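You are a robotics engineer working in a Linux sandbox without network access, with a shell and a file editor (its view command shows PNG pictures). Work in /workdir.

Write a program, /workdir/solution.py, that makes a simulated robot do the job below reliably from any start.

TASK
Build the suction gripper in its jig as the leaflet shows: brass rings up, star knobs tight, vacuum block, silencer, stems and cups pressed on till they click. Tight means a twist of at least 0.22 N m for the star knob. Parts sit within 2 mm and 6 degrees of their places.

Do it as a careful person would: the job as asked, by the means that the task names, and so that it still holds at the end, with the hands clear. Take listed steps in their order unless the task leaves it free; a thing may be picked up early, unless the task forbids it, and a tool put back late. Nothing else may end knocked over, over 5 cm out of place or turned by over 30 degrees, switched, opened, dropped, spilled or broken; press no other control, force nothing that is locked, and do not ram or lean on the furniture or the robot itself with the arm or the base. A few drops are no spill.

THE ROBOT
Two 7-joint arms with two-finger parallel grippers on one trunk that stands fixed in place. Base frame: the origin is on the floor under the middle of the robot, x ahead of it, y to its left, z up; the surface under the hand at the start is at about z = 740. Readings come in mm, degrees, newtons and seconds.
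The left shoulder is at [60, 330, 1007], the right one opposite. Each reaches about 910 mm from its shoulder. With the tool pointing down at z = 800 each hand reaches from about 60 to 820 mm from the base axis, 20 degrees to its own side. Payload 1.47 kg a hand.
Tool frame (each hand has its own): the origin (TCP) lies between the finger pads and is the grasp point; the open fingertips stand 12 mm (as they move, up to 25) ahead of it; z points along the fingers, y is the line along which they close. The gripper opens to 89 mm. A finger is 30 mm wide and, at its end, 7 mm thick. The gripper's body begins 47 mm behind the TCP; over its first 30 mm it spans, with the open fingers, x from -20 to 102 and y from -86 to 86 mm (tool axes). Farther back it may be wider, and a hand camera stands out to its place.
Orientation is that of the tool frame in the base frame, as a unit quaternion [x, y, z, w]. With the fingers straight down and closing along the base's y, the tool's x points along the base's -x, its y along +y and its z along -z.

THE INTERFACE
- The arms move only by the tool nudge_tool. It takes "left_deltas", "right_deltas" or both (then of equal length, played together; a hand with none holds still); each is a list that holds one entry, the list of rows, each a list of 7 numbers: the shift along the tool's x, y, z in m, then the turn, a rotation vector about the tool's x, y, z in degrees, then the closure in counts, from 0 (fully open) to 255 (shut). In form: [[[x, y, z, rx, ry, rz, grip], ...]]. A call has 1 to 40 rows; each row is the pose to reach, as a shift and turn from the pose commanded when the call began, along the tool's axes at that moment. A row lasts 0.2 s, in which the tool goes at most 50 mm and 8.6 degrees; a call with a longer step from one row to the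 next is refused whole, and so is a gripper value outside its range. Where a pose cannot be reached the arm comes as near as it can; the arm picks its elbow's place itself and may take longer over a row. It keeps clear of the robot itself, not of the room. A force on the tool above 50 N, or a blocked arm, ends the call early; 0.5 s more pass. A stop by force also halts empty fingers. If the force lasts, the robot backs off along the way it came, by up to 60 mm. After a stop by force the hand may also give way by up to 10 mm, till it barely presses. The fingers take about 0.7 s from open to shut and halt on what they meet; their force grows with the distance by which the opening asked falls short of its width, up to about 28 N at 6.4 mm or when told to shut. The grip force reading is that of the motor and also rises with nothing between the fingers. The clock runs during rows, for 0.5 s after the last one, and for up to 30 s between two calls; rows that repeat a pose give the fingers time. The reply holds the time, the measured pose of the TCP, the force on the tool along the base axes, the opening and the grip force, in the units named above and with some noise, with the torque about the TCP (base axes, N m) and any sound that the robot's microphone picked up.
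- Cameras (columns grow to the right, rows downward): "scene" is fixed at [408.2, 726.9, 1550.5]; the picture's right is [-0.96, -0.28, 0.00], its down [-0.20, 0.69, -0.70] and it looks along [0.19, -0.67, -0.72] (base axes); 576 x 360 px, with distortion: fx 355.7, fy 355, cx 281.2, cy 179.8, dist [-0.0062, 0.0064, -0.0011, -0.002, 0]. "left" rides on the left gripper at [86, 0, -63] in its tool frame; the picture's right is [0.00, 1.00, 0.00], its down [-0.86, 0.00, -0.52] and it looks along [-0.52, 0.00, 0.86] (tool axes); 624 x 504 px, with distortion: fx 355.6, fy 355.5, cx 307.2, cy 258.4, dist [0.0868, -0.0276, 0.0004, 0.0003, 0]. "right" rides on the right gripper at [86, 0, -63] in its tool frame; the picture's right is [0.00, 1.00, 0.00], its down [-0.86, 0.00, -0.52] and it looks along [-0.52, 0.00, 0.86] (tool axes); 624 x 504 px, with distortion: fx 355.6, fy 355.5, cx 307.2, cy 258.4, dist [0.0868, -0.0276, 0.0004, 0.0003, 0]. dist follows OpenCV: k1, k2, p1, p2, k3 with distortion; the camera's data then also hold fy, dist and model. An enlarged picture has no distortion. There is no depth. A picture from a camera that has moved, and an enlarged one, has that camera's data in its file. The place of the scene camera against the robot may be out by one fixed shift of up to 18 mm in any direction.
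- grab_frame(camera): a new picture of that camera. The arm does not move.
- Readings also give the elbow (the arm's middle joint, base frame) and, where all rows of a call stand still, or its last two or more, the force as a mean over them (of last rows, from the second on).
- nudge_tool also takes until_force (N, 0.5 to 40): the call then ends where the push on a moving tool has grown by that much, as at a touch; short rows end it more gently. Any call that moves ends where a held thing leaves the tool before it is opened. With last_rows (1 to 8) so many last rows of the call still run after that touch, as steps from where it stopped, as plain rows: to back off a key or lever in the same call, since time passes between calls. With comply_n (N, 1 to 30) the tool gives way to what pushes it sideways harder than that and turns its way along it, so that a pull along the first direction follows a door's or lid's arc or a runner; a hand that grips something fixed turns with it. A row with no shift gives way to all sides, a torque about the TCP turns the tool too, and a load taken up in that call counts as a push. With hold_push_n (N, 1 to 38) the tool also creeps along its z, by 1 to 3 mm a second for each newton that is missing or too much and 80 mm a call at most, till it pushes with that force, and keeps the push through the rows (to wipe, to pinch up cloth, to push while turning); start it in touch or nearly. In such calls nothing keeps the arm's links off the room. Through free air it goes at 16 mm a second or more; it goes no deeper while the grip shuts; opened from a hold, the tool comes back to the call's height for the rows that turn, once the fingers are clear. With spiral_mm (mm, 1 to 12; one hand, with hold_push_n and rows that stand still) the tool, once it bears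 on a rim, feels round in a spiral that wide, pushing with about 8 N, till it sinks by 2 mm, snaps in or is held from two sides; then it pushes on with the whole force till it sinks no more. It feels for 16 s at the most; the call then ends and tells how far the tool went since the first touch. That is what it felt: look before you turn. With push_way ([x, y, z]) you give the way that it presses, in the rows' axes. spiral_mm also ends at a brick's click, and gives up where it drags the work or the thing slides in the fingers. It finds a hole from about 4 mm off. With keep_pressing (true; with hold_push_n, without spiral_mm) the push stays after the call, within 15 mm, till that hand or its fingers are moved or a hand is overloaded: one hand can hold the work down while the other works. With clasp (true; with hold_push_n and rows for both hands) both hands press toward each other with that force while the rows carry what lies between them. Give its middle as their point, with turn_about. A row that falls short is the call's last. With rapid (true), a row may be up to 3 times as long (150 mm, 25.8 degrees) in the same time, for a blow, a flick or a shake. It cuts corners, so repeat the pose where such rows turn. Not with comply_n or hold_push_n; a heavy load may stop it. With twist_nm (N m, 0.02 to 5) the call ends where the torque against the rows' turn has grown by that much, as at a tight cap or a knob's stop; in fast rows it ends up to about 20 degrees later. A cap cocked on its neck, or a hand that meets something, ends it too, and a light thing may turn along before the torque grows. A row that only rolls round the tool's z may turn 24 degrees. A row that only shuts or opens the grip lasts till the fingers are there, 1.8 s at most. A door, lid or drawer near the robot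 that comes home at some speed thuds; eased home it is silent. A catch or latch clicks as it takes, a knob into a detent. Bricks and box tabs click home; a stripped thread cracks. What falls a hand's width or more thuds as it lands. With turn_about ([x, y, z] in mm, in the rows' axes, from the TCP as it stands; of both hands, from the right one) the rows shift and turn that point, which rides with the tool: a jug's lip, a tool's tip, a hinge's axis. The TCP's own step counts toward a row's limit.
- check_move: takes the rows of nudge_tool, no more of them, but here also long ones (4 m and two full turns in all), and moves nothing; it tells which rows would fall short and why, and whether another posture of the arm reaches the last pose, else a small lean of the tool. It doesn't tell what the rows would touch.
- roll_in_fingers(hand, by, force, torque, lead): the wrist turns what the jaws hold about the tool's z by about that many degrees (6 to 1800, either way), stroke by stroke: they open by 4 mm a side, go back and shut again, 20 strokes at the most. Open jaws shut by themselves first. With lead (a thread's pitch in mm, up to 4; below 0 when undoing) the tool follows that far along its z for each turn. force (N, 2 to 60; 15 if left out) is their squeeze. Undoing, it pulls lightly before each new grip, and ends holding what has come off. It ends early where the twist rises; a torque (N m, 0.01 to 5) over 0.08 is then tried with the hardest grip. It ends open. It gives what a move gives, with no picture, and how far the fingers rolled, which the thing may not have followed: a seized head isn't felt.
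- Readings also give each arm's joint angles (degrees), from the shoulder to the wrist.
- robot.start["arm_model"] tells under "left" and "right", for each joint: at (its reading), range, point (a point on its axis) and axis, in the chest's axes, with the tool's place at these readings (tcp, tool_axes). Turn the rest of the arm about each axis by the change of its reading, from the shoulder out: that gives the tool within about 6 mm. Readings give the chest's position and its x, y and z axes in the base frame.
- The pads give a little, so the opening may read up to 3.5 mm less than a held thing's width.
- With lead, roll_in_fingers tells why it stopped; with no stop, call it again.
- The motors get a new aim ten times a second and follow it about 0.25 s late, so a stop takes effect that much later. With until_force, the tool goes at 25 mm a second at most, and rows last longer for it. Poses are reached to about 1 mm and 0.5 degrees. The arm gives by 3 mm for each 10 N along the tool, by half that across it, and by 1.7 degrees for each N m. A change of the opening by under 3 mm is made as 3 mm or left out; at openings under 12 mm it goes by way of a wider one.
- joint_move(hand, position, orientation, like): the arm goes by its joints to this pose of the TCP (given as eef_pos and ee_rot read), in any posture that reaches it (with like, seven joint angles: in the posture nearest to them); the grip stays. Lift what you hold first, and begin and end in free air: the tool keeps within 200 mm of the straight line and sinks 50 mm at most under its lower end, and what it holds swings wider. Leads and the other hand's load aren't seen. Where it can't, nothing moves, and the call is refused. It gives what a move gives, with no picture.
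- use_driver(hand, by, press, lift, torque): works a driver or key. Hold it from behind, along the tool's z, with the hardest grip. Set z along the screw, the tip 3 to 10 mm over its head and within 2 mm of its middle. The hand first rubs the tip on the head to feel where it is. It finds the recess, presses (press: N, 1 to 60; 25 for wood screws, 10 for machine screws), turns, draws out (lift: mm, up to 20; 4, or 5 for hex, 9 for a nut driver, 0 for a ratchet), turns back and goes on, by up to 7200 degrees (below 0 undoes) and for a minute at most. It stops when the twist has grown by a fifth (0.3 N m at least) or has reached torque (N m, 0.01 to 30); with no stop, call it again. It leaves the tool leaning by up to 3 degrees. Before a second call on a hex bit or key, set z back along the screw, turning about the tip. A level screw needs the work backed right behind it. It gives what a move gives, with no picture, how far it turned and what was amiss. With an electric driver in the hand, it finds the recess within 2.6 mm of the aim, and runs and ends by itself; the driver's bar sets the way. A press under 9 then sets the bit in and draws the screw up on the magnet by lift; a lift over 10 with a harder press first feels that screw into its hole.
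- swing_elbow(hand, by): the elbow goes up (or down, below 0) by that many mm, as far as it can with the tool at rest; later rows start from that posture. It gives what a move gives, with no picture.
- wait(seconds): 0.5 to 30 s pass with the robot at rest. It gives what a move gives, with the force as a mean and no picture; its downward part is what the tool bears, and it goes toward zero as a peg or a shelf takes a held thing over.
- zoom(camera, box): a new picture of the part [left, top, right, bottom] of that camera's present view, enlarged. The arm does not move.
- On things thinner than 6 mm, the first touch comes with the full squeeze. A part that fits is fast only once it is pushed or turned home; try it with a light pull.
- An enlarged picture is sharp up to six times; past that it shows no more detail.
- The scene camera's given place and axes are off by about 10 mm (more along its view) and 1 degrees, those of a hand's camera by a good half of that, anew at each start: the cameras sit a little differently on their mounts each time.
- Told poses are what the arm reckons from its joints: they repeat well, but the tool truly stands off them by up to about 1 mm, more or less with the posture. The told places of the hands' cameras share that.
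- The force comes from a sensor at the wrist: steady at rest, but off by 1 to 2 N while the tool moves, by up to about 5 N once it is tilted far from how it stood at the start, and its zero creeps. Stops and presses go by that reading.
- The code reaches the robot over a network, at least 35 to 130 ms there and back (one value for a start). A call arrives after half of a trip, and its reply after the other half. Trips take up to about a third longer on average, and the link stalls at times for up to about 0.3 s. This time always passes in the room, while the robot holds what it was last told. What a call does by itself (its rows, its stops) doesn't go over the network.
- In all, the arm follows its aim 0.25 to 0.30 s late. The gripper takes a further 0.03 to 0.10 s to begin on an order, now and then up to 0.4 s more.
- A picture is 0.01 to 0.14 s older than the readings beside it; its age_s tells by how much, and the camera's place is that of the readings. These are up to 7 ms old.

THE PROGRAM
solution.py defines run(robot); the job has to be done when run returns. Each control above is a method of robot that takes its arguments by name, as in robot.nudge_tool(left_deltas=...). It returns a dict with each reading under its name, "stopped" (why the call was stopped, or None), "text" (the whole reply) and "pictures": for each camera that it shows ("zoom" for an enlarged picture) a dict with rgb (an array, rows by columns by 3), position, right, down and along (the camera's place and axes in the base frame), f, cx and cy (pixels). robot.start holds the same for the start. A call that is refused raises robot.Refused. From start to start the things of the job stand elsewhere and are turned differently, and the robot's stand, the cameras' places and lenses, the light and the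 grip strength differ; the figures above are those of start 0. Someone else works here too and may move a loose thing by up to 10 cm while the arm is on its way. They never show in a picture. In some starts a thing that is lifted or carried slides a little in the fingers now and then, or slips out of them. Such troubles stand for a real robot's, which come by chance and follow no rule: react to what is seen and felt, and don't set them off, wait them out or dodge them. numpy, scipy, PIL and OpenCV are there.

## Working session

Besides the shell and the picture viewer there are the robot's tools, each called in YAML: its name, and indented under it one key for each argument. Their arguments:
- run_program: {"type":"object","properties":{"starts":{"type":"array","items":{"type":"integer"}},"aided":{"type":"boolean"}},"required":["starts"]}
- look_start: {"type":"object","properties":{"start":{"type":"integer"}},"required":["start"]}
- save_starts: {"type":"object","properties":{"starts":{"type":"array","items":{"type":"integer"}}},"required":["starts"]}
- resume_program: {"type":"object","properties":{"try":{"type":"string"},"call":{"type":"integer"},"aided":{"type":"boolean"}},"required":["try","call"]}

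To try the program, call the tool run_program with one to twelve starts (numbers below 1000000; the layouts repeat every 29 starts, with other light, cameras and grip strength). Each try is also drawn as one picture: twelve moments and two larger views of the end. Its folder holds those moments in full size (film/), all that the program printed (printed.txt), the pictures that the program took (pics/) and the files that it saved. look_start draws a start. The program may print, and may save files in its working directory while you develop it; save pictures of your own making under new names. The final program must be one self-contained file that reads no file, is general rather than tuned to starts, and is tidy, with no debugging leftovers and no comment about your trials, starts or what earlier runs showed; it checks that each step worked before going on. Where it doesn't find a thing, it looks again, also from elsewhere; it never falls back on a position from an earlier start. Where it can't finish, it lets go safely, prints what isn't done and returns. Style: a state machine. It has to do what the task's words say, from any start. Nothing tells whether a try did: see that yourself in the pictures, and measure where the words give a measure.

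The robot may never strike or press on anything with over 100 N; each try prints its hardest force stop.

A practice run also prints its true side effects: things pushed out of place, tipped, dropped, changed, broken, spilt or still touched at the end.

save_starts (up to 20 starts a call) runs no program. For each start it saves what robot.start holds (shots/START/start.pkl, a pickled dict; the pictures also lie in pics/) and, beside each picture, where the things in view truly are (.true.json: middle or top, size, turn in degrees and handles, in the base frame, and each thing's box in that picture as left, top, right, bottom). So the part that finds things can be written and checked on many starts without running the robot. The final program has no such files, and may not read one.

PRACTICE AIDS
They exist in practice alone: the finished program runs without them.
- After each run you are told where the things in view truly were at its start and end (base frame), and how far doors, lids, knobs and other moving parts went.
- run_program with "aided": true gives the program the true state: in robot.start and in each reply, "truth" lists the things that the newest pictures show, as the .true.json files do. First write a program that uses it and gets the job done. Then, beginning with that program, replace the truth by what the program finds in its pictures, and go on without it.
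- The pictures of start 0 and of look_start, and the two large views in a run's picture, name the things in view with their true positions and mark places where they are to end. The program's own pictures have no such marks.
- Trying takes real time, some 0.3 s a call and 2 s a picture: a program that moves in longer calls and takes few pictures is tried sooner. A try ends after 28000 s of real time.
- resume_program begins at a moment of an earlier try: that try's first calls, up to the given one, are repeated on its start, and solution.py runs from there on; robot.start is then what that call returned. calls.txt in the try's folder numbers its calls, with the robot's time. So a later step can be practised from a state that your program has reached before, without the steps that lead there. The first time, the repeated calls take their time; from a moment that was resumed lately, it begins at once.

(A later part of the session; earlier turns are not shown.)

```bash
cd /workdir && cat src/d_arm.py src/e_bench.py
```

```text
# ------------------------------------------------------------------ arms

SHOULDER = {'left': np.array([60.0, 330.0, 1007.0]), 'right': np.array([60.0, -330.0, 1007.0])}
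SPIN = {'left': -1, 'right': 1}
LINKS = np.array([(0, 0, 0), (0, 0, 0), (0, 0, 0), (52.5, 0, 293), (-77.5, 0, 342.5), (0, 0, 0), (-76, 0, 97)])
FLANGE = shift(z=149.8) @ turn(z=180)
JOINT_LOW = np.array([-175, -116, -175, -3, -175, -95, -175])
JOINT_HIGH = np.array([175, 118, 175, 181, 175, 178, 175])
FULL_OPENING = 88.9
STEP_DOWN, STEP_LOAD, SMALL_STEPS, BRACE_FROM = 1.8, 2.0, 16, 12.0


def solve_arm(side, poses, swivel=0.0):
    """Joint angles for tool poses, with the elbow swung outward by `swivel`, and the room left to the limits."""
    poses = np.asarray(poses).reshape(-1, 4, 4)
    shoulder, spin, z = SHOULDER[side], SPIN[side], poses[:, :3, 2]
    upper, lower = np.linalg.norm(LINKS[3]), np.linalg.norm(LINKS[4])
    base = poses[:, :3, 3] - (LINKS[6, 2] + FLANGE[2, 3]) * z
    wrist = base - 38 * unit(base - shoulder)
    for _ in range(14):
        reach, line, before = np.linalg.norm(wrist - shoulder, axis=1), unit(wrist - shoulder), wrist
        span = np.clip(reach, 60, upper + lower - 0.01)
        above = unit(UP - line * line[:, 2:])
        bend = above * np.cos(np.radians(swivel)) - spin * np.cross(above, line) * np.sin(np.radians(swivel))
        along = (upper ** 2 - lower ** 2 + span ** 2) / (2 * span)
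        elbow = shoulder + line * along[:, None] + bend * np.sqrt(np.maximum(upper ** 2 - along ** 2, 0))[:, None]
        axis4, way = np.cross(bend, line), unit(wrist - elbow)
        axis5 = (way * LINKS[4, 2] - np.cross(axis4, way) * LINKS[4, 0]) / lower
        axis6 = unit(np.cross(axis5, z))
        offset = np.cross(axis6, z)
        wrist = base - LINKS[6, 0] * offset
    way = unit(elbow - shoulder)
    axis3 = (way * LINKS[3, 2] - np.cross(axis4, way) * LINKS[3, 0]) / upper
    lean = np.where(dot(axis3, line * [1, 1, 0]) > 0, 1, -1)
    azimuth = np.arctan2(lean * axis3[:, 1], lean * axis3[:, 0])
    axis2 = np.c_[-np.sin(azimuth), np.cos(azimuth), 0 * azimuth]

    def angle(a, b, axis):
        return np.degrees(np.arctan2(dot(np.cross(a, b), axis), dot(a, b)))

    joints = np.c_[spin * np.degrees(azimuth), angle(UP, axis3, axis2), spin * angle(axis2, axis4, axis3),
                   (angle(axis3, axis5, axis4) + 90) % 360 - 90, spin * angle(axis4, axis6, axis5),
                   angle(axis5, z, axis6), spin * angle(offset, -poses[:, :3, 0], z)]
    room = np.minimum(joints - JOINT_LOW, JOINT_HIGH - joints).min(1)
    room = np.minimum.reduce([room, (648 - reach) / 1.5, (reach - 205) / 2, joints[:, 5] - 5])
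    return joints, np.where(np.linalg.norm(wrist - before, axis=1) < 0.5, room, -1)


def arm_frames(side, joints):
    """The tool's pose, the elbow and the wrist at these joint angles."""
    pose, origins = shift(*SHOULDER[side]), []
    for i, (link, angle) in enumerate(zip(LINKS, joints)):
        pose = pose @ shift(*link) @ (turn(y=angle) if i % 2 else turn(z=SPIN[side] * angle))
        origins.append(pose[:3, 3])
    return pose @ FLANGE, origins[3], origins[5]


def pointing(position, way, camera_side):
    """The tool pose with the fingers along `way` and the camera toward `camera_side`."""
    z = unit(way)
    y = unit(np.cross(z, camera_side))
    pose = shift(*position)
    pose[:3, :3] = np.array([np.cross(y, z), y, z]).T
    return pose


class Setback(Exception):
    """A step did not go as planned."""


class Unreachable(Setback):
    """The arm has no way to a pose."""


class Dropped(Setback):
    """The held part is no longer between the fingers."""


@dataclass
class Held:
    """A part between the fingers, at `offset` in the tool frame."""
    kind: Kind
    offset: np.ndarray
    least_opening: float


class Hand:
    """One arm: its readings, the pose that it was last told to reach, and its camera."""

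    def __init__(self, robot, side):
        self.robot, self.side = robot, side
        self.camera = Camera()
        self.bias = np.zeros(3)
        self.closure = 0.0
        self.held = None
        self.parked = False
        self.clicked = False
        self.read(robot.start)
        self.first_view = self.view_of(robot.start['pictures'][side])

    def read(self, reply, expected=None):
        """Take in a reply; `expected` is where the call should have brought the tool."""
        side = self.side
        self.pose = shift(*(np.array(reply[side + '_eef_pos']) + self.bias))
        self.pose[:3, :3] = Rotation.from_quat(reply[side + '_ee_rot']).as_matrix()
        self.joints = np.array(reply[side + '_joint angles'])
        self.force = np.array(reply[side + '_force'])
        self.twist = reply[side + '_wrist_torque'][2]
        self.opening = reply[side + '_opening']
        self.stopped = reply['stopped'] or ''
        self.text = reply['text']
        sounds = ' '.join(line for line in self.text.splitlines() if line.startswith('heard'))
        self.clicked |= 'snap' in sounds or 'click' in sounds
        miss = None if expected is None or self.stopped else vector(inv(expected) @ self.pose)
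        if miss is None or np.linalg.norm(miss) > 2.5:
            self.aim = self.pose.copy()
        else:
            self.aim = expected @ small(0.25 * miss)

    def check_hold(self):
        if self.held and (self.opening < self.held.least_opening or 'left the tool' in self.stopped):
            raise Dropped('a part slipped out of the fingers')

    def follow(self, poses, **options):
        """Run the tool through poses that lie one row apart; says whether it got to the end."""
        for start in range(0, len(poses), 40):
            chunk, back = poses[start:start + 40], inv(self.aim)
            rows = [[*(vector(back @ pose) * [1e-3, 1e-3, 1e-3, 1, 1, 1]).tolist(), self.closure] for pose in chunk]
            self.read(self.robot.nudge_tool(**{self.side + '_deltas': [rows]}, **options), chunk[-1])
            self.check_hold()
            if self.stopped:
                return False
        return True

    def glide(self, goal, speed=150.0, **options):
        """Move in a straight line, at so many mm a second."""
        way = vector(inv(self.aim) @ goal)
        count = int(max(1, np.ceil(np.linalg.norm(way[:3]) / (0.2 * speed)), np.ceil(np.linalg.norm(way[3:]) / 8)))
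        return self.follow([self.aim @ small(way * min(i / count, 1)) for i in range(1, count + 2)], **options)

    def step(self, x=0.0, y=0.0, z=0.0, **options):
        """Shift the tool's aim along the base's axes."""
        return self.glide(shift(x, y, z) @ self.aim, **options)

    def bear_down(self, unloaded, force, travel, brace=np.zeros(2)):
        """Push down in small steps till something clicks or the force or the travel is reached, then unload.

        Under load the arm swings away from its shoulder and leans, so each step draws it back and rights it;
        past BRACE_FROM the tool also pushes sideways, by `brace` for each further newton. An arm that has given
        way by much more than SMALL_STEPS counts as blocked, so the steps that are then missing are made as one.
        """
        def after(step):
            return shift(*step[:3]) @ about(apply(self.aim, fingertip(self.opening) * Z), turn(*step[3:])) @ self.aim

        self.clicked, start, steps = False, self.pose, []
        back = 0.5 * unit((SHOULDER[self.side] - start[:3, 3])[:2])
        while len(steps) <= SMALL_STEPS:
            load, gone = self.force - unloaded, (self.pose - start)[:3, 3]
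            if self.clicked or load[2] >= force or -gone[2] > travel or np.hypot(*gone[:2]) > 4:
                break
            excess = load[:2] + brace * max(load[2] + STEP_LOAD - BRACE_FROM, 0)
            sideways = np.clip(0.2 * excess, -1.5, 1.5) + back * (load[2] > 1)
            more = [[*sideways, -STEP_DOWN, *0.5 * vector(start @ inv(self.pose))[3:]]]
            if len(steps) == SMALL_STEPS:
                more = [np.mean(steps[-6:], axis=0)] * min(int(np.ceil((force - load[2]) / STEP_LOAD)), 7)
            steps += more
            if not self.follow([after(k * np.sum(more, axis=0)) for k in (0.6, 1, 1)]):
                break
        loaded = steps[::-1][:max(0, round((self.force - unloaded)[2] / STEP_LOAD))]
        self.follow([after(-way) for way in np.cumsum(loaded, axis=0)])

    def jump(self, goal, joints):
        """Move by the joints, into the given posture."""
        position, orientation = goal[:3, 3] - self.bias, Rotation.from_matrix(goal[:3, :3]).as_quat()
        try:
            reply = self.robot.joint_move(hand=self.side, position=position.tolist(), orientation=orientation.tolist(),
                                          like=joints.tolist())
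        except self.robot.Refused:
            return False
        self.read(reply, goal)
        self.check_hold()
        return not self.stopped

    def aim_fingers(self, opening):
        """Set the opening that the next rows ask for."""
        self.closure = float(np.clip(255 * (1 - opening / FULL_OPENING), 0, 255))

    def move_fingers(self, opening):
        self.aim_fingers(opening)
        self.follow([self.aim] * 2)

    def view_of(self, picture):
        view = View(picture, self.camera, self.opening)
        change = view.tool[:3, 3] - self.pose[:3, 3]
        if np.linalg.norm(change) < 4:
            self.bias += change
            self.pose, self.aim = shift(*change) @ self.pose, shift(*change) @ self.aim
        if view.wide:
            self.camera.learn_colour(view.rgb)
        return view

    def look(self):
        return self.view_of(self.robot.grab_frame(camera=self.side)['pictures'][self.side])

    def zoom(self, view, point, size):
        """An enlarged picture, `size` mm high, of a point that the view shows."""
        local = apply(inv(view.pose), point)
        frame = np.array(view.rgb.shape[1::-1])
        half = np.clip(size / 2 * view.focal[0] / local[2], frame[1] / 12, frame[1] / 2 - 1) * frame / frame[1]
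        middle = np.clip(view.pixels(local), half, frame - half)
        box = [int(edge) for edge in (*(middle - half), *(middle + half))]
        return self.view_of(self.robot.zoom(camera=self.side, box=box)['pictures']['zoom'])

    def study(self, point, size):
        """A whole picture and an enlarged one of the point."""
        wide = self.look()
        return [wide, self.zoom(wide, point, size)]


# ------------------------------------------------------------------ the bench

FAINT, LIKELY, CERTAIN, PLAIN = 0.2, 0.45, 0.6, 0.8
SUPPORTS = TABLE + np.array([0, 10, 28, 55, 78])
PARTS = {BEAM: 1, KNOB: 2, BLOCK: 1, CUP: 4, ARM: 2, STEM: 4, SILENCER: 1}
# Where to search for each: the region's middle and extent in the jig's frame, the range of turn, and the grain.
SURROUNDINGS = ((RACK, (50, -270), (60, 60), 6, 2.0),
                (BIN, (320, -450), (70, 70), 8, 3.0),
                (LEAFLET, (220, 0), (130, 260), 18, 4.0))


@dataclass(eq=False)
class Seat:
    """A place in the finished gripper, in the jig's frame, and the part that has been put there."""
    kind: Kind
    pose: np.ndarray
    parent: object = None
    part: Thing = None
    fastened: bool = False
    done: bool = False
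    doubted: bool = False
    tries: int = 0


def leaflet_steps():
    """The seats in the leaflet's order; the far rings come first, as the hand reaches past the near ones."""
    beam = Seat(BEAM, shift(z=14) @ turn(z=90))
    arms = {s: Seat(ARM, shift(0, 85 * s, 50), beam) for s in SIDES}
    knobs = [Seat(KNOB, shift(0, 85 * s, 62), beam) for s in SIDES]
    block = Seat(BLOCK, shift(z=50) @ turn(z=90), beam)
    stems = [Seat(STEM, shift(x, 85 * s, 50.5), arms[s]) for x in (70, -70) for s in SIDES]
    cups = [Seat(CUP, raised(stem.pose, 40.5), stem) for stem in stems]
    return [beam, *arms.values(), *knobs, block, Seat(SILENCER, shift(z=64), block), *stems, *cups]


class Bench:
    """What is known about the things on the bench."""

    def __init__(self):
        self.jig = None
        self.seats = leaflet_steps()
        self.fixtures, self.loose, self.mirages = [], [], []
        self.mat = None

    @property
    def built(self):
        return [seat.part for seat in self.seats if seat.part]

    @property
    def future(self):
        """The parts as they will stand in the seats that are still empty."""
        return [Thing(seat.kind, self.place_of(seat)) for seat in self.seats if not seat.part]

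    def things(self, *without):
        return [t for t in (*self.built[::-1], self.jig, *self.loose, *self.fixtures) if t and t not in without]

    def place_of(self, seat):
        """Where the seat is, given how the part under it has come to stand."""
        pose = self.jig.pose @ seat.pose
        if seat.parent and seat.parent.part:
            move = seat.parent.part.pose @ inv(self.jig.pose @ seat.parent.pose)
            pose[:2, 3] = apply(move, pose[:3, 3])[:2]
        return pose

    def brace_for(self, seat):
        """The sideways push, for each newton down, that keeps a push beyond the arms' rests from tipping the work."""
        x, height = seat.pose[0, 3], seat.pose[2, 3] + seat.kind.top - 50
        return self.jig.pose[:2, 0] * (np.clip(x, -47, 47) - x) / height

    def missing(self, kind):
        return PARTS[kind] - sum(t.kind is kind for t in self.built + self.loose)

    def holds(self, points, inset=0.0):
        """Which points lie over the part of the bench where things can be, by `inset` from its near edge."""
        return within(points[:, :2], self.mat[0] - (20 - inset, 140), self.mat[1] + (170, 140))

    def gap_to_things(self, points, *without):
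        """How far the points are from the things that a part could lie on."""
        return np.min([t.distance(points) for t in self.things(*without) if t.kind not in (LEAFLET, BIN)], axis=0)

    def bears(self, thing, *without):
        """Whether a part could rest where it seems to be; the bench's edge is easily taken for a long one."""
        skin = apply(thing.pose, thing.shape.skin)
        lowest = skin[:, 2].min() - TABLE
        propped = min(lowest, self.gap_to_things(skin, *without).min()) < 12
        return propped and lowest > -15 and self.holds(thing.centre[None], 35 * thing.kind.long)[0]

    def map_out(self, views):
        """Find the mat, and the things that stand around the jig."""
        cells = []
        for view in views:
            level = view.level(400, 4.0)
            green = cv2.erode((level.colours & MAT > 0).astype(np.uint8), np.ones((7, 7))) > 0
            cells.append(np.rint(spots(view, level, green, TABLE)[:, :2] / 10))
        self.mat = 10 * np.percentile(np.unique(np.vstack(cells), axis=0), (1.5, 98.5), axis=0) + [[-18], [18]]
        self.fixtures = []
        for kind, middle, extent, turns, grain in SURROUNDINGS:
            yaws = heading(self.jig.pose[:, 0]) + np.arange(-turns, turns + 1, 2)
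            thing = sweep_region(kind, views, apply(self.jig.pose, (*middle, 0)), extent, yaws, grain)
            thing.pose = fit([thing], views, (5, 5, 0.01, 0.01, 0.01, 2), 1.5 * grain, self.things()) @ thing.pose
            self.fixtures.append(thing)

    def confirm(self, views, point, reach):
        """Fit the loose parts near the point anew where the pictures show them well; forget those that are gone."""
        for part in [p for p in self.loose if np.linalg.norm(p.centre - point) < reach + p.shape.radius]:
            others = self.things(part)
            if max(visible_edges(view, part, others)[2] for view in views) > 0.6:
                seen = askew(locate(part, views, others), best_view(part, views, others), others)
                if seen.quality > LIKELY and self.bears(seen, part):
                    part.pose, part.quality = seen.pose, seen.quality
                else:
                    self.loose.remove(part)
                    self.mirages.append(part)

    def verify(self, view, kinds, hiders=()):
        """Whether the built parts of these kinds still show in their seats; one that does not is reopened, once."""
        for seat in self.seats:
            if seat.done and seat.kind in kinds and not seat.doubted:
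                quality, share = judge(seat.part, view, [*hiders, *self.things(seat.part)])
                if share > 0.3 and quality < 0.25:
                    seat.done, seat.doubted = False, True
                    return False
        return True

    def supports(self, height):
        """A test of which points have the bench, or a thing, under them at that height."""
        if height == TABLE:
            return self.holds
        return lambda points: self.gap_to_things(points * [1, 1, 0] + height * UP) < 8

    def is_free(self, thing, *without):
        """Whether a part could lie there, and has not been looked for there in vain."""
        known = any(t.kind is thing.kind and np.linalg.norm(t.centre - thing.centre) < 8
                    and angle_between(t.pose[:3, 2], thing.pose[:3, 2]) < 12 for t in self.mirages)
        return not known and self.bears(thing) and not any(overlap(thing, t) for t in self.things(*without))

    def take_in(self, found, least):
        """Add the best of the things found to the loose parts, as far as such parts are missing."""
        for thing in sorted(found, key=lambda t: -t.quality):
            if thing.quality > least and self.missing(thing.kind) > 0 and self.is_free(thing):
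                self.loose.append(thing)

    def find(self, views):
        """Search the pictures for the parts that lie on the bench in their usual way."""
        for kind in PARTS:
            tries = self.missing(kind) + (8 if kind is STEM else 4)
            self.take_in(search(kind, kind.rests[0], views, self.things(), self.holds, TABLE, tries), LIKELY)

    def suspects(self, kind, views, tries):
        """Where the pictures may show a part, lying anyhow on the bench or on other things; the likeliest first."""
        found = [thing for rest, height in itertools.product(kind.rests, SUPPORTS)
                 for thing in search(kind, rest, views, self.things(), self.supports(height), height, tries)]
        found = [discounted(t, views, self.things()) for t in found if t.quality > FAINT and self.is_free(t, self.jig)]
        return sorted((t for t in found if t.quality > FAINT), key=lambda t: -t.quality)
```

```bash
cd /workdir && cat src/f_plan.py
```

```text
# ------------------------------------------------------------------ planning

STANDOFF, LIFT, EDGE_MARGIN = 70.0, 55.0, 100.0
PATIENCE = 240.0
ROOMY, LINK_RADIUS, SHOULDER_RADIUS = 7.0, 58.0, 122.0
SWIVELS = np.array([0, 20, -15, 40])
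TILTS = (0, -10, 10, -20, 20, -32, 32, -45, 45)
STEEP_TILTS = (-58, 58)
LEANS = ((0, 0), (0, 4), (0, 8), (2, 8), (4, 8))
RISES = ((0, 0, 0), (0, 0, 60), (60, 0, 0), (70, 0, 70), (150, 0, 150), (0, 200, 0), (70, 200, 70), (280, 0, 280),
         (150, 200, 150), (70, 350, 70), (280, 300, 280))
TRUNK = Thing(Kind('trunk', Shape([(-150, 125, -400, 400, 0, 330, 0)], grain=25.0)), shift(z=TABLE))


class Grip(Enum):
    """How a part is taken: with room to spare, steeply or with the fingers brushing things, or just anyhow."""
    EASY = auto()
    CRAMPED = auto()
    ANYHOW = auto()


@dataclass(eq=False)
class Stop:
    """A tool pose at which the fingers go between `opening` and `width`, on a part `span` wide at `target`.

    The tool comes from `before` and goes on to `after`, with the elbow at `swivel` and at least `least` of room.
    """
    cost: float
    pose: np.ndarray
    before: np.ndarray
    after: np.ndarray
    width: float = 0.0
    span: float = 0.0
    target: np.ndarray = None
    opening: float = 0.0
    swivel: float = 0.0
    least: float = 0.0


@dataclass(eq=False)
class Carry:
    """A part's way from where it lies to its seat, or else to a better spot or to the other hand's carry."""
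    hand: Hand
    part: Thing
    take: Stop
    leave: Stop
    seat: Seat = None
    sequel: object = None

    @property
    def cost(self):
        return self.take.cost + self.leave.cost


def hand_at(pose, opening):
    return Thing(Kind('hand', gripper_shape(round(opening))), pose)


def gaps(shape, pose, things, limit):
    """The gap between a shape at a pose and each thing that is near it, up to the limit."""
    points, back = apply(pose, shape.skin), inv(pose)
    low, high = points.min(0) - limit, points.max(0) + limit
    for thing in things:
        if np.linalg.norm(np.clip(thing.centre, low, high) - thing.centre) < thing.shape.radius:
            theirs, ours = apply(thing.pose, thing.shape.skin), apply(inv(thing.pose), points)
            theirs = apply(back, theirs[within(theirs, low, high)])
            ours = ours[within(ours, thing.shape.bounds[0] - limit, thing.shape.bounds[1] + limit)]
            yield min(shape.distance(theirs).min(initial=limit), thing.shape.distance(ours).min(initial=limit))


def crowding(shape, pose, things, least):
    """What it costs that things are close to a shape at a pose; infinite if one is closer than `least`."""
    cost = 0.0
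    for gap in gaps(shape, pose, things, ROOMY):
        if gap < least:
            return np.inf
        cost += (ROOMY - gap) ** 2 / 20
    return cost


def passes(shape, poses, things, least):
    """Whether a shape keeps `least` from the things at all the poses."""
    return all(crowding(shape, pose, things, least) < np.inf for pose in poses)


def headroom(shape, pose):
    return apply(pose, shape.skin)[:, 2].min() - TABLE


def landed(kind, pose):
    """A part as it lies once it is let go at a pose."""
    return Thing(kind, raised(pose, -headroom(kind.shape, pose)))


def link_gap(side, joints, things):
    """The least gap between the forearm and the bench, the things on it or the other arm's shoulder."""
    _, elbow, wrist = arm_frames(side, joints)
    points = np.vstack([elbow, spaced(elbow, wrist, 50), wrist])
    near = [t for t in things if np.linalg.norm(points - t.centre, axis=1).min() < t.shape.radius + 90]
    distances = [t.distance(points).min() for t in near if t is not TRUNK]
    shoulder = np.hypot(*(wrist - SHOULDER[side] * [1, -1, 1])[:2]) - SHOULDER_RADIUS
    return min([points[:, 2].min() - TABLE, shoulder, *distances]) - LINK_RADIUS


def reach(side, paths):
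    """For each path of tool poses: the best swivel of the elbow, and what the strain costs (infinite: out of reach)."""
    costs = []
    for swivel in SWIVELS:
        joints, room = solve_arm(side, paths, swivel)
        room = room.reshape(paths.shape[:2]).min(1)
        smooth = np.abs(np.diff(joints.reshape(*paths.shape[:2], 7), axis=1)).max((1, 2), initial=0) < 50
        costs.append(np.where((room > 3) & smooth, np.maximum(20 - room, 0) / 10 + abs(swivel) / 100, np.inf))
    return SWIVELS[np.argmin(costs, axis=0)], np.min(costs, axis=0)


def any_diameter(part):
    """Pinches across a part in every level direction; it may turn as the fingers close."""
    skin, back = apply(part.pose, part.shape.skin), inv(part.pose)
    for axis in (apply(turn(z=angle), X) for angle in range(0, 180, 15)):
        along = (skin - part.centre) @ axis
        centre = part.centre + axis * (along.min() + along.max()) / 2
        yield Pinch(apply(back, centre), back[:3, :3] @ axis, np.ptp(along), 9, 2, np.ptp(along) / 25)


def grasps(part, grip):
    """All the ways to set the fingers on a part."""
    axes_of, standing = part.pose[:3, :3], abs(part.pose[2, 2]) > 0.9
    tilts, shortfalls = (TILTS, (0,)) if grip is Grip.EASY else (TILTS + STEEP_TILTS, (0, 4, 9))
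    for pinch in any_diameter(part) if grip is Grip.ANYHOW else part.kind.pinches:
        centre = apply(part.pose, pinch.centre)
        if pinch.axis is not None:
            axes = [axes_of @ pinch.axis]
        elif standing:
            axes = [axes_of @ apply(turn(z=a), Y) for a in range(0, 180, 15)]
        else:
            axes = [unit(np.cross(UP, axes_of[:, 2]))]
        width = 14 if grip is Grip.ANYHOW else pinch.width
        width = part.kind.grip_opening + 4 if part.kind.grip_opening else width
        for axis, sign, tilt in itertools.product([a for a in axes if abs(a[2]) < 0.75], SIDES, tilts):
            pose = pointing(centre, axis * axis[2] - UP, np.cross(UP, sign * axis)) @ turn(y=tilt)
            floor = max(centre[2] - pinch.depth - 6 * (not standing), TABLE + 1.5 + abs(axis[2]) * (width / 2 + 7))
            for offset, short in itertools.product((0, -6, 6, -12, 12), shortfalls):
                inset = (centre[2] + offset * pose[2, 0] - 15 * abs(pose[2, 0]) - floor) / -pose[2, 2] - short
                if inset + pinch.face > 3:
                    tool = pose @ shift(offset, 0, inset - fingertip(width))
                    cost = pinch.cost + abs(tilt) / 20 + abs(offset) / 15 + max(0, 6 - inset - pinch.face) / 3
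                    cost += short / 10 + 2 * axis[2] ** 2
                    yield Stop(cost, tool, tool @ shift(z=-STANDOFF), raised(tool, LIFT), width, pinch.width, part.pose)


def lifted(side, joints, height):
    """The posture near the given one that holds the tool higher."""
    if not height:
        return joints
    goal = raised(arm_frames(side, joints)[0], height)
    low, high = JOINT_LOW + [3, 3, 3, 41, 3, 3, 3], JOINT_HIGH - 3

    def errors(angles):
        return np.r_[vector(inv(goal) @ arm_frames(side, angles)[0]) * [1, 1, 1, 2, 2, 2], 0.3 * (angles - joints)]

    return least_squares(errors, np.clip(joints, low + 0.1, high - 0.1), bounds=(low, high), xtol=1e-3).x


def best_of(options):
    """The cheapest (stop, hand); a parked hand counts as dearer."""
    return min(options, key=lambda option: option[0].cost + 0.6 * option[1].parked if option[0] else np.inf)


class Planner:
    """Chooses grasps, places and ways that the arms can reach without meeting anything."""

    def __init__(self, bench, hands):
        self.bench, self.hands = bench, hands
        self.failed, self.laid = [], []
        self.deadline = np.inf

    def workable(self, hand, stops, things, check):
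        """The stops that are in reach and pass the check, the cheapest first; check(stop) is the cost of its room."""
        if not stops or process_time() > self.deadline:
            return
        swivels, strains = reach(hand.side, np.array([(s.before, s.pose, s.after) for s in stops]))
        poses = np.array([stop.pose for stop in stops])
        for pose in self.failed:
            strains += 2.0 * (np.abs((poses - pose)[:, :3] * [60, 60, 60, 1]).max((1, 2)) < 20)
        queue = sorted((stops[i].cost + strains[i], i, None) for i in np.flatnonzero(strains < np.inf))
        while queue and process_time() < self.deadline:
            cost, i, checked = heapq.heappop(queue)
            if checked:
                yield replace(checked, cost=cost)
                continue
            stop = replace(stops[i], swivel=swivels[i])
            cost += check(stop)
            if cost < np.inf and link_gap(hand.side, solve_arm(hand.side, stop.pose, stop.swivel)[0][0], things) > 0:
                heapq.heappush(queue, (cost, i, stop))

    @staticmethod
    def finger_room(stop, part, things, least):
        """The cost of the room for the open and the shut fingers; sets how far they open."""
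        shut = gripper_shape(round(stop.width))
        cost = crowding(shut, stop.pose, things, least) / 2 if headroom(shut, stop.pose) > 0.8 else np.inf
        if cost == np.inf:
            return cost
        options = []
        for spare, extra in ((12, 0.0), (6, 0.8)):
            fingers = gripper_shape(round(stop.span + spare))
            if passes(fingers, [stop.pose], [part], 0.3):
                options.append((crowding(fingers, stop.pose, things, least) / 2 + extra, stop.span + spare))
                if options[-1][0] < 0.8:
                    break
        extra, stop.opening = min(options, default=(np.inf, 0))
        return cost + extra

    def takes(self, hand, part, things, grip=Grip.EASY):
        """The workable ways for this hand to take the part, and to lift it (away from the edge) or draw it out."""
        def check(stop):
            cost = self.finger_room(stop, part, things, least)
            fingers, offset = gripper_shape(round(stop.opening)), inv(stop.pose) @ part.pose
            way = [stop.pose @ shift(z=-distance) for distance in (30, STANDOFF)]
            if cost == np.inf or not passes(fingers, way, things, least):
                return np.inf
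            exits = [(shift(x=inward) @ stop.after, 5.0, 5.0)] * bool(inward)
            afters = stop.after, stop.before, *(shift(*way) @ stop.pose for way in sideways)
            for after, finger_gap, part_gap in exits + [(after, least - 1, -1.5) for after in afters]:
                way = np.array([shift(*(after - stop.pose)[:3, 3] * k) @ stop.pose for k in (0.3, 0.6, 1)])
                if passes(fingers, way, things, finger_gap) and passes(part.shape, way @ offset, things, part_gap):
                    stop.after, stop.least = after, least
                    return cost
            return np.inf

        inward = np.clip(self.bench.mat[0, 0] + EDGE_MARGIN - part.centre[0], 0, LIFT)
        least, sideways = (1.0, []) if grip is Grip.EASY else (-1.5, circle(0, 0, 15, 55, 30)[0])
        return self.workable(hand, list(grasps(part, grip)), things, check)

    def still_free(self, take, pose, part):
        """Whether the fingers have room at a grasp that has been moved to the pose."""
        fingers, things = gripper_shape(round(take.opening)), self.bench.things(part)
        return min(gaps(fingers, pose, things, 1.0), default=1.0) >= take.least - 0.7

    def leaves(self, hand, kind, take, targets, things, seated):
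        """The workable ways to leave a part, held as in `take`, at one of the (cost, pose) targets."""
        def check(stop):
            part = Thing(kind, stop.target)
            cost = self.finger_room(stop, part, things, 0.3)
            fingers = gripper_shape(round(stop.opening))
            if cost == np.inf or not passes(fingers, [raised(stop.pose, h) for h in (15, 40)], things, 0.3):
                return np.inf
            return cost + (0 if seated else crowding(kind.shape, stop.target, things, 5.0))

        hold = inv(take.target) @ take.pose
        spins = [turn(z=a) for a in range(0, 360, 180 if kind.keyed else 15)]
        stops = []
        for (cost, target), spin in itertools.product(targets, spins):
            pose = target @ spin @ hold
            if abs(pose[2, 1]) < 0.2 and pose[2, 2] < (0.25 if seated else -0.45):
                above = raised(pose, LIFT + kind.entry * seated)
                stops.append(Stop(cost, pose, above, above, take.width, take.span, target @ spin))
        return self.workable(hand, stops, things, check)

    def direct(self, part, seat, things, bound=np.inf, grip=Grip.EASY):
        """The cheapest carry that brings the part straight to its seat, if one costs less than the bound."""
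        best, target = None, raised(self.bench.place_of(seat), part.kind.proud)
        for hand in self.by_distance(part.centre):
            for count, take in enumerate(self.takes(hand, part, things, grip)):
                if take.cost >= bound or (best and count > 12):
                    break
                leave = next(self.leaves(hand, part.kind, take, [(0.0, target)], things, True), None)
                if leave and take.cost + leave.cost < bound:
                    best = Carry(hand, part, take, leave, seat)
                    bound = best.cost - 0.2
        return best

    def free_spots(self, part, things, near):
        """Ways to lay the part on the mat, away from other things and close to a point, as (cost, pose)."""
        bench, kind = self.bench, part.kind
        points = grid(*(np.arange(low, high, 30) for low, high in zip(bench.mat[0] + 60, bench.mat[1] - 30)), [TABLE])
        room = np.min([t.distance(points + height * UP) for t in things + bench.future for height in (5, 55)], axis=0)
        lack = np.maximum(min(kind.shape.radius, 60) + 45 - room, 0)
        costs = lack / 10 + np.linalg.norm((points - near)[:, :2], axis=1) / 120
        targets = []
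        for _ in range(10):
            i = costs.argmin()
            for (rank, rest), drop in itertools.product(enumerate(kind.rests), (0, 6, 12)):
                yaws = range(0, 360, 30) if kind.keyed or abs(rest[2, 2]) < 0.9 else [0]
                pose = resting(rest, kind.shape, TABLE + drop)
                targets += [(costs[i] + rank + drop / 2, shift(*points[i, :2]) @ turn(z=yaw) @ pose) for yaw in yaws]
            costs[np.linalg.norm(points - points[i], axis=1) < 80] = np.inf
        return targets

    def transfer(self, part, things, seat=None, grip=Grip.EASY, further=False):
        """A carry that lays the part on a free spot.

        Given a seat, the part must get there from that spot: directly, or with `further` by one more transfer.
        """
        onward = self.transfer if further else self.direct
        targets = self.free_spots(part, things, self.bench.place_of(seat)[:3, 3] if seat else part.centre)
        targets = [(cost, pose) for cost, pose in targets if pose[2, 2] > -0.9 or further or seat is None]
        misses = 0
        for hand in self.by_distance(part.centre):
            for take in self.takes(hand, part, things, grip):
                while leave := next(self.leaves(hand, part.kind, take, targets, things, False), None):
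                    moved = landed(part.kind, leave.target)
                    if seat is None or onward(part=moved, things=things, seat=seat):
                        return Carry(hand, part, take, leave)
                    misses += 1
                    if misses == 6:
                        return None
                    targets = [(cost, pose) for cost, pose in targets if abs(pose[2, 2] - moved.pose[2, 2]) > 0.1
                               or np.hypot(*(apply(pose, part.shape.centre) - moved.centre)[:2]) > 10]
        return None

    def handing_over(self, part, seat, grip):
        """A carry that holds an overturned long part up, so that the other hand can take it the right way round."""
        if not part.kind.long or part.pose[2, 2] > 0.9:
            return None
        things, place = self.obstacles(part), self.bench.place_of(seat)
        catches = [replace(grasp, opening=grasp.span + 12) for grasp in grasps(Thing(part.kind, place), Grip.EASY)]
        for giver, taker in itertools.permutations(self.by_distance(part.centre)):
            pairs = itertools.product(itertools.islice(self.takes(giver, part, things, grip), 80), catches)
            for take, grasp in sorted(pairs, key=lambda pair: pair[0].cost + pair[1].cost)[:4000]:
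                first, second = inv(part.pose) @ take.pose, inv(place) @ grasp.pose
                if abs(first[0, 3] - second[0, 3]) > 50:
                    leave = next(self.leaves(taker, part.kind, grasp, [(0.0, place)], things, True), None)
                    meeting = leave and self.meeting(giver, take, taker, grasp, things)
                    if meeting:
                        return Carry(giver, part, take, meeting[0], sequel=Carry(taker, part, meeting[1], leave, seat))
        return None

    def meeting(self, giver, first, taker, second, things):
        """Two hands' grasps on one part, moved to where both hands reach them over the bench."""
        def moved(stop, target):
            pose = target @ inv(stop.target) @ stop.pose
            back = pose @ shift(z=-STANDOFF)
            return replace(stop, cost=target[2, 3] / 100, pose=pose, before=back, after=back, target=target)

        def check(stop):
            return crowding(gripper_shape(round(stop.opening)), stop.pose, things, ROOMY)

        one, other = moved(first, UPRIGHT), moved(second, UPRIGHT)
        if not passes(gripper_shape(round(one.opening)), [one.pose], [hand_at(other.pose, other.opening)], ROOMY):
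            return None
        points = grid([self.bench.mat[0, 0] + 120], (-80, 0, 80), (TABLE + 200, TABLE + 280))
        turns = [turn(*angles) for angles in Rotation.create_group('O').as_rotvec(degrees=True)]
        targets = [shift(*point) @ turn(z=yaw) @ way for point in points for yaw in (0, 45) for way in turns]
        offers = self.workable(giver, [moved(first, target) for target in targets], things, check)
        pairs = [(offer, catch) for offer in offers
                 for catch in self.workable(taker, [moved(second, offer.target)], things, check)]
        return min(pairs, key=lambda pair: pair[0].cost + pair[1].cost, default=None)

    def unloading(self, hand):
        """A carry that lays down the part that the hand holds."""
        part, things = Thing(hand.held.kind, hand.pose @ hand.held.offset), self.obstacles()
        take = Stop(0.0, hand.pose, hand.pose, hand.pose, hand.opening, hand.opening + 4, part.pose)
        leaves = self.leaves(hand, part.kind, take, self.free_spots(part, things, part.centre), things, False)
        return next((Carry(hand, part, take, leave) for leave in leaves), None)

    def obstacles(self, *without):
        return self.bench.things(*without) + [TRUNK]

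    def by_distance(self, point):
        return sorted(self.hands, key=lambda hand: np.linalg.norm(SHOULDER[hand.side] - point))

    def next_carry(self, seat):
        """The carry that brings the seat's filling on; a part that lies on the jig or the work goes first."""
        bench, place = self.bench, self.bench.place_of(seat)[:3, 3]
        parts = sorted((p for p in bench.loose if p.kind is seat.kind), key=lambda p: np.linalg.norm(p.centre - place))
        strays = [p for p in parts if headroom(p.shape, p.pose) > 4 or not passes(p.shape, [p.pose], [bench.jig], -0.5)]
        carries = itertools.chain(self.carries(strays, seat), self.carries([p for p in parts if p not in strays], seat))
        self.deadline = process_time() + PATIENCE
        carry = next(filter(None, carries), None)
        self.deadline = np.inf
        return carry

    def carries(self, parts, seat):
        """What can be done for a seat, the best first: a direct carry, a detour, or moving a neighbour away."""
        for grip in (Grip.EASY, Grip.CRAMPED):
            best = None
            for part in parts:
                best = self.direct(part, seat, self.obstacles(part), best.cost - 0.5 if best else np.inf, grip) or best
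            yield best
            yield from (self.handing_over(part, seat, grip) for part in parts)
            for further, part in itertools.product((False, True), parts):
                yield self.transfer(part, self.obstacles(part), seat, grip, further)
            for part, other in itertools.product(parts, self.bench.loose):
                if other not in (part, *self.laid) and next(gaps(part.shape, part.pose, [other], 45), 45) < 45:
                    yield self.transfer(other, self.obstacles(other), None, grip)
        for grip, part in itertools.product((Grip.CRAMPED, Grip.ANYHOW), parts):
            if part not in self.laid:
                yield self.transfer(part, self.obstacles(part), None, grip)

    def clearing(self):
        """A carry for a part that could no longer be taken once the gripper is built over it."""
        bench, future = self.bench, self.bench.future
        for part in bench.loose:
            things = self.obstacles(part)
            column = apply(part.pose, part.shape.skin) * [1, 1, 0] + (TABLE + 56) * UP
            if part.kind is not ARM and any(t.distance(column).min() < 45 for t in future):
                hand = self.by_distance(part.centre)[0]
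                if next(self.takes(hand, part, things + future), Stop(np.inf, *[None] * 3)).cost > 2.5:
                    carry = self.transfer(part, things)
                    if carry:
                        return carry
        return None

    def from_above(self, point, width, part):
        """The best hand and pose for bringing the fingertips, `width` apart, straight down on a point of a part."""
        things, fingers = self.obstacles(part), gripper_shape(round(width))
        options = []
        for hand in self.hands:
            outward, stops = unit((point - SHOULDER[hand.side]) * [1, 1, 0]), []
            for leans, roll in itertools.product(LEANS, range(0, 360, 15)):
                back = turn(z=roll) @ shift(z=-fingertip(width))
                pose, high = (pointing(point, np.radians(lean) * outward - UP, outward) @ back for lean in leans)
                stops.append(Stop(leans[0] + leans[1] / 6, pose, raised(high, 42), raised(pose, 8)))
            stop = next(self.workable(hand, stops, things, lambda s: crowding(fingers, s.pose, things, 1.0)), None)
            options.append((stop, hand))
        return best_of(options)

    def viewpoint(self, point, distance, used=()):
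        """The best hand and pose for a picture of a point, from a direction unlike the used ones."""
        things, fingers, stops = self.obstacles(), gripper_shape(89), []
        for slant, azimuth in [(0, 0), *itertools.product((18, 36), range(0, 360, 45))]:
            way = apply(turn(z=azimuth) @ turn(y=slant), UP)
            cost = slant / 30 + sum(3 * max(0, 1 - angle_between(way, other) / 30) for other in used)
            cost += 3 * any(t.hides(point[None], point + distance * way)[0] for t in things)
            for roll in range(0, 360, 45):
                pose = pointing(point + distance * way, -way, apply(turn(z=roll), X)) @ inv(MOUNT)
                stops.append(Stop(cost, pose, pose, pose))

        def check(stop):
            return 0.0 if min(gaps(fingers, stop.pose, things, 40), default=40) > 30 else np.inf

        return best_of([(next(self.workable(hand, stops, things, check), None), hand) for hand in self.hands])

    def route(self, hand, goal):
        """The postures through which the arm gets to the goal posture without meeting anything."""
        things = self.bench.things()
        other = next(h for h in self.hands if h is not hand)
        others = [hand_at(other.pose, other.opening)]
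        if other.held:
            others.append(Thing(other.held.kind, other.pose @ other.held.offset))
        bodies = [(gripper_shape(round(hand.opening)), UPRIGHT)]
        if hand.held:
            bodies.append((hand.held.kind.shape, hand.held.offset))

        def room(joints):
            tool = arm_frames(hand.side, joints)[0]
            placed = [(shape, tool @ offset) for shape, offset in bodies]
            nearest = [min((gap for body in placed for gap in gaps(*body, group, 20)), default=20)
                       for group in (things, others)]
            lowest = min(headroom(*body) for body in placed)
            return np.minimum([link_gap(hand.side, joints, things) + 15, lowest - 10, *nearest], 20)

        def clear(a, b):
            steps = spaced(0, 1, 3 / max(np.abs(b - a).max(), 1))
            return all((room(a + (b - a) * k) > margins).all() for k in steps)

        margins = np.minimum(room(hand.joints), room(goal)) - 4
        for first, middle, last in RISES:
            start, end = lifted(hand.side, hand.joints, first), lifted(hand.side, goal, last)
            between = lifted(hand.side, (start + end) / 2, middle)
            vias = [via for via, rise in ((start, first), (between, middle), (end, last)) if rise]
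            if all(clear(a, b) for a, b in zip([hand.joints, *vias], [*vias, goal])):
                return [*vias, goal]
        raise Unreachable('no free way for the arm')
```

```bash
cd /workdir && cat src/[a-z]_*.py > solution.py && python3 -m py_compile solution.py && (python3 -m pyflakes solution.py 2>/dev/null || true) && grep -n "open(\|pickle\|print(\|truth" solution.py; md5sum solution.py
```

```text
2402:                print(f'The {hand.side} hand could not draw back: {trouble}')
2404:        print('Not done: ' + ', '.join(undone) if undone else 'The suction gripper is built.')
b0d4284166cdd5485312a00fb4be032b  solution.py
```

run_program:
  starts: [65,66,67,68,69,70]

```text
start 65: the program ran to its end; ended at 1451 s after 753 calls; force stops 0; side effects: none; picture: runs/054_start65/film.png
truly, at the start (base frame, mm): main beam middle [477.0, 467.0, 769.0], turned 39.0 degrees; cross arm middle [407.0, 80.0, 746.0], turned 163.0 degrees; cross arm middle [762.0, 310.0, 746.0], turned -5.0 degrees; cup stem middle [422.0, -165.0, 749.0], turned -163.0 degrees; suction cup middle [494.0, -181.0, 751.0], turned -88.0 degrees; cup stem middle [563.0, -426.0, 749.0], turned -59.0 degrees; suction cup middle [702.0, -235.0, 751.0], turned -88.0 degrees; star knob middle [680.0, 136.0, 751.0], turned 158.0 degrees; cup stem middle [654.0, -49.0, 749.0], turned -29.0 degrees; suction cup middle [729.0, -90.0, 751.0], turned -14.0 degrees; cup stem middle [364.0, -242.0, 749.0], turned 180.0 degrees; suction cup middle [370.0, -135.0, 751.0], turned 21.0 degrees; star knob middle [506.0, 191.0, 751.0], turned 26.0 degrees; vacuum block middle [434.0, -61.0, 752.0], turned 64.0 degrees; silencer middle [559.0, -297.0, 748.0], turned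 -46.0 degrees
truly, at the end (base frame, mm): main beam middle [570.0, 0.0, 783.0], turned 89.0 degrees; cross arm middle [569.0, -85.0, 796.0], turned -91.0 degrees; cross arm middle [571.0, 85.0, 796.0], turned 90.0 degrees; cup stem middle [641.0, 84.0, 815.0], turned -114.0 degrees; suction cup middle [641.0, 84.0, 842.0], turned -61.0 degrees; cup stem middle [499.0, -84.0, 815.0], turned 131.0 degrees; suction cup middle [639.0, -86.0, 842.0], turned -89.0 degrees; star knob middle [569.0, -85.0, 813.0], turned 134.0 degrees; cup stem middle [501.0, 85.0, 815.0], turned 138.0 degrees; suction cup middle [501.0, 85.0, 842.0], turned -12.0 degrees; cup stem middle [639.0, -86.0, 815.0], turned -117.0 degrees; suction cup middle [499.0, -84.0, 842.0], turned 18.0 degrees; star knob middle [571.0, 85.0, 813.0], turned 15.0 degrees; vacuum block middle [570.0, 0.0, 802.0], turned -91.0 degrees; silencer middle [570.0, 0.0, 823.0], turned 164.0 degrees
The suction gripper is built.

start 66: the program ran to its end; ended at 1272 s after 677 calls; force stops 0; side effects: none; picture: runs/054_start66/film.png
truly, at the start (base frame, mm): main beam middle [391.0, 352.0, 769.0], turned -81.0 degrees; cross arm middle [397.0, -41.0, 746.0], turned 123.0 degrees; cross arm middle [719.0, 45.0, 746.0], turned 11.0 degrees; cup stem middle [736.0, -109.0, 749.0], turned -102.0 degrees; suction cup middle [708.0, -239.0, 751.0], turned -42.0 degrees; cup stem middle [495.0, -251.0, 749.0], turned 164.0 degrees; suction cup middle [373.0, -165.0, 751.0], turned -35.0 degrees; star knob middle [439.0, 112.0, 751.0], turned 36.0 degrees; cup stem middle [476.0, -363.0, 749.0], turned -84.0 degrees; suction cup middle [469.0, -464.0, 751.0], turned 144.0 degrees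; cup stem middle [541.0, -257.0, 749.0], turned 167.0 degrees; suction cup middle [474.0, -191.0, 751.0], turned 65.0 degrees; star knob middle [739.0, 424.0, 751.0], turned 53.0 degrees; vacuum block middle [567.0, -453.0, 752.0], turned -121.0 degrees; silencer middle [652.0, -178.0, 748.0], turned -115.0 degrees
truly, at the end (base frame, mm): main beam middle [570.0, -50.0, 783.0], turned -90.0 degrees; cross arm middle [569.0, -135.0, 796.0], turned 90.0 degrees; cross arm middle [570.0, 35.0, 796.0], turned -90.0 degrees; cup stem middle [500.0, 35.0, 815.0], turned 134.0 degrees; suction cup middle [639.0, -135.0, 842.0], turned -42.0 degrees; cup stem middle [639.0, -135.0, 815.0], turned -117.0 degrees; suction cup middle [499.0, -135.0, 842.0], turned -35.0 degrees; star knob middle [569.0, -135.0, 813.0], turned 16.0 degrees; cup stem middle [499.0, -135.0, 815.0], turned 130.0 degrees; suction cup middle [500.0, 35.0, 842.0], turned 144.0 degrees; cup stem middle [640.0, 35.0, 815.0], turned -63.0 degrees; suction cup middle [640.0, 35.0, 842.0], turned 63.0 degrees; star knob middle [571.0, 35.0, 813.0], turned 16.0 degrees; vacuum block middle [570.0, -50.0, 802.0], turned 90.0 degrees; silencer middle [570.0, -50.0, 823.0], turned -161.0 degrees
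The suction gripper is built.

start 67: the program ran to its end; ended at 1263 s after 671 calls; force stops 0; side effects: none; picture: runs/054_start67/film.png
truly, at the start (base frame, mm): main beam middle [367.0, 202.0, 769.0], turned -79.0 degrees; cross arm middle [662.0, 49.0, 746.0], turned 163.0 degrees; cross arm middle [473.0, 331.0, 746.0], turned -176.0 degrees; cup stem middle [329.0, -311.0, 749.0], turned 58.0 degrees; suction cup middle [336.0, -102.0, 751.0], turned -78.0 degrees; cup stem middle [592.0, 56.0, 749.0], turned -172.0 degrees; suction cup middle [410.0, -133.0, 751.0], turned 5.0 degrees; star knob middle [683.0, 331.0, 751.0], turned 17.0 degrees; cup stem middle [369.0, -380.0, 749.0], turned -141.0 degrees; suction cup middle [409.0, -65.0, 751.0], turned 55.0 degrees; cup stem middle [530.0, -394.0, 749.0], turned -89.0 degrees; suction cup middle [711.0, -322.0, 751.0], turned -106.0 degrees; star knob middle [598.0, 286.0, 751.0], turned -23.0 degrees; vacuum block middle [392.0, -213.0, 752.0], turned 87.0 degrees; silencer middle [539.0, -243.0, 748.0], turned 140.0 degrees
truly, at the end (base frame, mm): main beam middle [520.0, 0.0, 783.0], turned -91.0 degrees; cross arm middle [519.0, -85.0, 796.0], turned -90.0 degrees; cross arm middle [521.0, 85.0, 796.0], turned 90.0 degrees; cup stem middle [449.0, -85.0, 815.0], turned -134.0 degrees; suction cup middle [449.0, -85.0, 842.0], turned -78.0 degrees; cup stem middle [591.0, 85.0, 815.0], turned 87.0 degrees; suction cup middle [591.0, 85.0, 842.0], turned 5.0 degrees; star knob middle [521.0, 85.0, 813.0], turned -44.0 degrees; cup stem middle [451.0, 85.0, 815.0], turned 134.0 degrees; suction cup middle [589.0, -85.0, 842.0], turned 55.0 degrees; cup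 stem middle [589.0, -85.0, 815.0], turned -79.0 degrees; suction cup middle [451.0, 85.0, 842.0], turned -106.0 degrees; star knob middle [519.0, -85.0, 813.0], turned -45.0 degrees; vacuum block middle [520.0, 0.0, 802.0], turned -90.0 degrees; silencer middle [520.0, 0.0, 823.0], turned 175.0 degrees
The suction gripper is built.

start 68: the program ran to its end; ended at 1578 s after 905 calls; force stops 0; side effects: none; picture: runs/054_start68/film.png
truly, at the start (base frame, mm): main beam middle [373.0, 218.0, 769.0], turned 75.0 degrees; cross arm middle [689.0, 58.0, 746.0], turned 163.0 degrees; cross arm middle [627.0, 227.0, 746.0], turned -86.0 degrees; cup stem middle [401.0, -113.0, 749.0], turned -152.0 degrees; suction cup middle [511.0, 121.0, 751.0], turned 162.0 degrees; cup stem middle [529.0, -483.0, 749.0], turned 73.0 degrees; suction cup middle [633.0, -222.0, 751.0], turned -130.0 degrees; star knob middle [662.0, 308.0, 751.0], turned 166.0 degrees; cup stem middle [418.0, -255.0, 749.0], turned 87.0 degrees; suction cup middle [517.0, -240.0, 751.0], turned -66.0 degrees; cup stem middle [418.0, -177.0, 749.0], turned -167.0 degrees; suction cup middle [490.0, -338.0, 751.0], turned -96.0 degrees; star knob middle [553.0, 370.0, 751.0], turned 104.0 degrees; vacuum block middle [368.0, -25.0, 752.0], turned -173.0 degrees; silencer middle [664.0, -409.0, 748.0], turned 15.0 degrees; gripper leaflet middle [858.0, -51.0, 873.0], turned -94.0 degrees
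truly, at the end (base frame, mm): main beam middle [520.0, -50.0, 783.0], turned -90.0 degrees; cross arm middle [519.0, -135.0, 796.0], turned -90.0 degrees; cross arm middle [521.0, 35.0, 796.0], turned -90.0 degrees; cup stem middle [589.0, -135.0, 815.0], turned -91.0 degrees; suction cup middle [591.0, 35.0, 842.0], turned 162.0 degrees; cup stem middle [451.0, 36.0, 815.0], turned 135.0 degrees; suction cup middle [589.0, -135.0, 842.0], turned -131.0 degrees; star knob middle [519.0, -135.0, 813.0], turned 135.0 degrees; cup stem middle [449.0, -134.0, 815.0], turned 168.0 degrees; suction cup middle [449.0, -134.0, 842.0], turned -67.0 degrees; cup stem middle [591.0, 35.0, 815.0], turned 65.0 degrees; suction cup middle [451.0, 36.0, 842.0], turned -96.0 degrees; star knob middle [521.0, 35.0, 813.0], turned 74.0 degrees; vacuum block middle [520.0, -50.0, 802.0], turned -90.0 degrees; silencer middle [520.0, -50.0, 823.0], turned 46.0 degrees
The suction gripper is built.

start 69: the program ran to its end; ended at 1209 s after 660 calls; force stops 0; side effects: none; picture: runs/054_start69/film.png
truly, at the start (base frame, mm): main beam middle [475.0, 215.0, 769.0], turned 14.0 degrees; cross arm middle [650.0, 232.0, 746.0], turned 175.0 degrees; cross arm middle [495.0, 465.0, 746.0], turned 88.0 degrees; cup stem middle [429.0, -386.0, 749.0], turned -153.0 degrees; suction cup middle [523.0, -433.0, 751.0], turned 80.0 degrees; cup stem middle [638.0, -61.0, 749.0], turned -100.0 degrees; suction cup middle [532.0, -495.0, 751.0], turned -14.0 degrees; star knob middle [559.0, 342.0, 751.0], turned -75.0 degrees; cup stem middle [507.0, -203.0, 749.0], turned -134.0 degrees; suction cup middle [420.0, -245.0, 751.0], turned -135.0 degrees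; cup stem middle [443.0, -98.0, 749.0], turned 157.0 degrees; suction cup middle [487.0, -321.0, 751.0], turned 135.0 degrees; star knob middle [290.0, 70.0, 751.0], turned 51.0 degrees; vacuum block middle [388.0, 23.0, 752.0], turned 171.0 degrees; silencer middle [663.0, -390.0, 748.0], turned 42.0 degrees; gripper leaflet middle [808.0, 19.0, 873.0], turned -84.0 degrees
truly, at the end (base frame, mm): main beam middle [520.0, -50.0, 783.0], turned -90.0 degrees; cross arm middle [520.0, 35.0, 796.0], turned -90.0 degrees; cross arm middle [520.0, -135.0, 796.0], turned -90.0 degrees; cup stem middle [450.0, 35.0, 815.0], turned 148.0 degrees; suction cup middle [450.0, -135.0, 842.0], turned 79.0 degrees; cup stem middle [450.0, -135.0, 815.0], turned 131.0 degrees; suction cup middle [450.0, 35.0, 842.0], turned -13.0 degrees; star knob middle [520.0, 35.0, 813.0], turned -104.0 degrees; cup stem middle [590.0, -135.0, 815.0], turned -90.0 degrees; suction cup middle [590.0, -135.0, 842.0], turned -135.0 degrees; cup stem middle [590.0, 35.0, 815.0], turned 64.0 degrees; suction cup middle [590.0, 35.0, 842.0], turned 135.0 degrees; star knob middle [520.0, -135.0, 813.0], turned 14.0 degrees; vacuum block middle [520.0, -50.0, 802.0], turned -90.0 degrees; silencer middle [520.0, -50.0, 823.0], turned -178.0 degrees
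The suction gripper is built.

start 70: the program ran to its end; ended at 1252 s after 676 calls; force stops 0; side effects: none; picture: runs/054_start70/film.png
truly, at the start (base frame, mm): main beam middle [517.0, 360.0, 769.0], turned -173.0 degrees; cross arm middle [513.0, 280.0, 746.0], turned 99.0 degrees; cross arm middle [807.0, 352.0, 746.0], turned 159.0 degrees; cup stem middle [545.0, -78.0, 749.0], turned 142.0 degrees; suction cup middle [486.0, -13.0, 751.0], turned 42.0 degrees; cup stem middle [539.0, -213.0, 749.0], turned 133.0 degrees; suction cup middle [503.0, 59.0, 751.0], turned 72.0 degrees; star knob middle [692.0, 379.0, 751.0], turned -111.0 degrees; cup stem middle [612.0, -276.0, 749.0], turned -107.0 degrees; suction cup middle [614.0, -105.0, 751.0], turned 49.0 degrees; cup stem middle [516.0, -351.0, 749.0], turned -124.0 degrees; suction cup middle [406.0, 84.0, 751.0], turned -128.0 degrees; star knob middle [530.0, 439.0, 751.0], turned -101.0 degrees; vacuum block middle [485.0, 135.0, 752.0], turned 136.0 degrees; silencer middle [420.0, -111.0, 748.0], turned 65.0 degrees
truly, at the end (base frame, mm): main beam middle [620.0, 100.0, 783.0], turned -90.0 degrees; cross arm middle [620.0, 15.0, 796.0], turned -90.0 degrees; cross arm middle [621.0, 185.0, 796.0], turned 90.0 degrees; cup stem middle [691.0, 185.0, 815.0], turned 79.0 degrees; suction cup middle [550.0, 15.0, 842.0], turned 42.0 degrees; cup stem middle [690.0, 16.0, 815.0], turned -101.0 degrees; suction cup middle [691.0, 185.0, 842.0], turned 73.0 degrees; star knob middle [621.0, 185.0, 813.0], turned -164.0 degrees; cup stem middle [550.0, 15.0, 815.0], turned 124.0 degrees; suction cup middle [690.0, 16.0, 842.0], turned -26.0 degrees;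 cup stem middle [551.0, 185.0, 815.0], turned -180.0 degrees; suction cup middle [551.0, 185.0, 842.0], turned -130.0 degrees; star knob middle [620.0, 15.0, 813.0], turned -89.0 degrees; vacuum block middle [620.0, 100.0, 802.0], turned -90.0 degrees; silencer middle [620.0, 100.0, 823.0], turned 179.0 degrees
The suction gripper is built.
```

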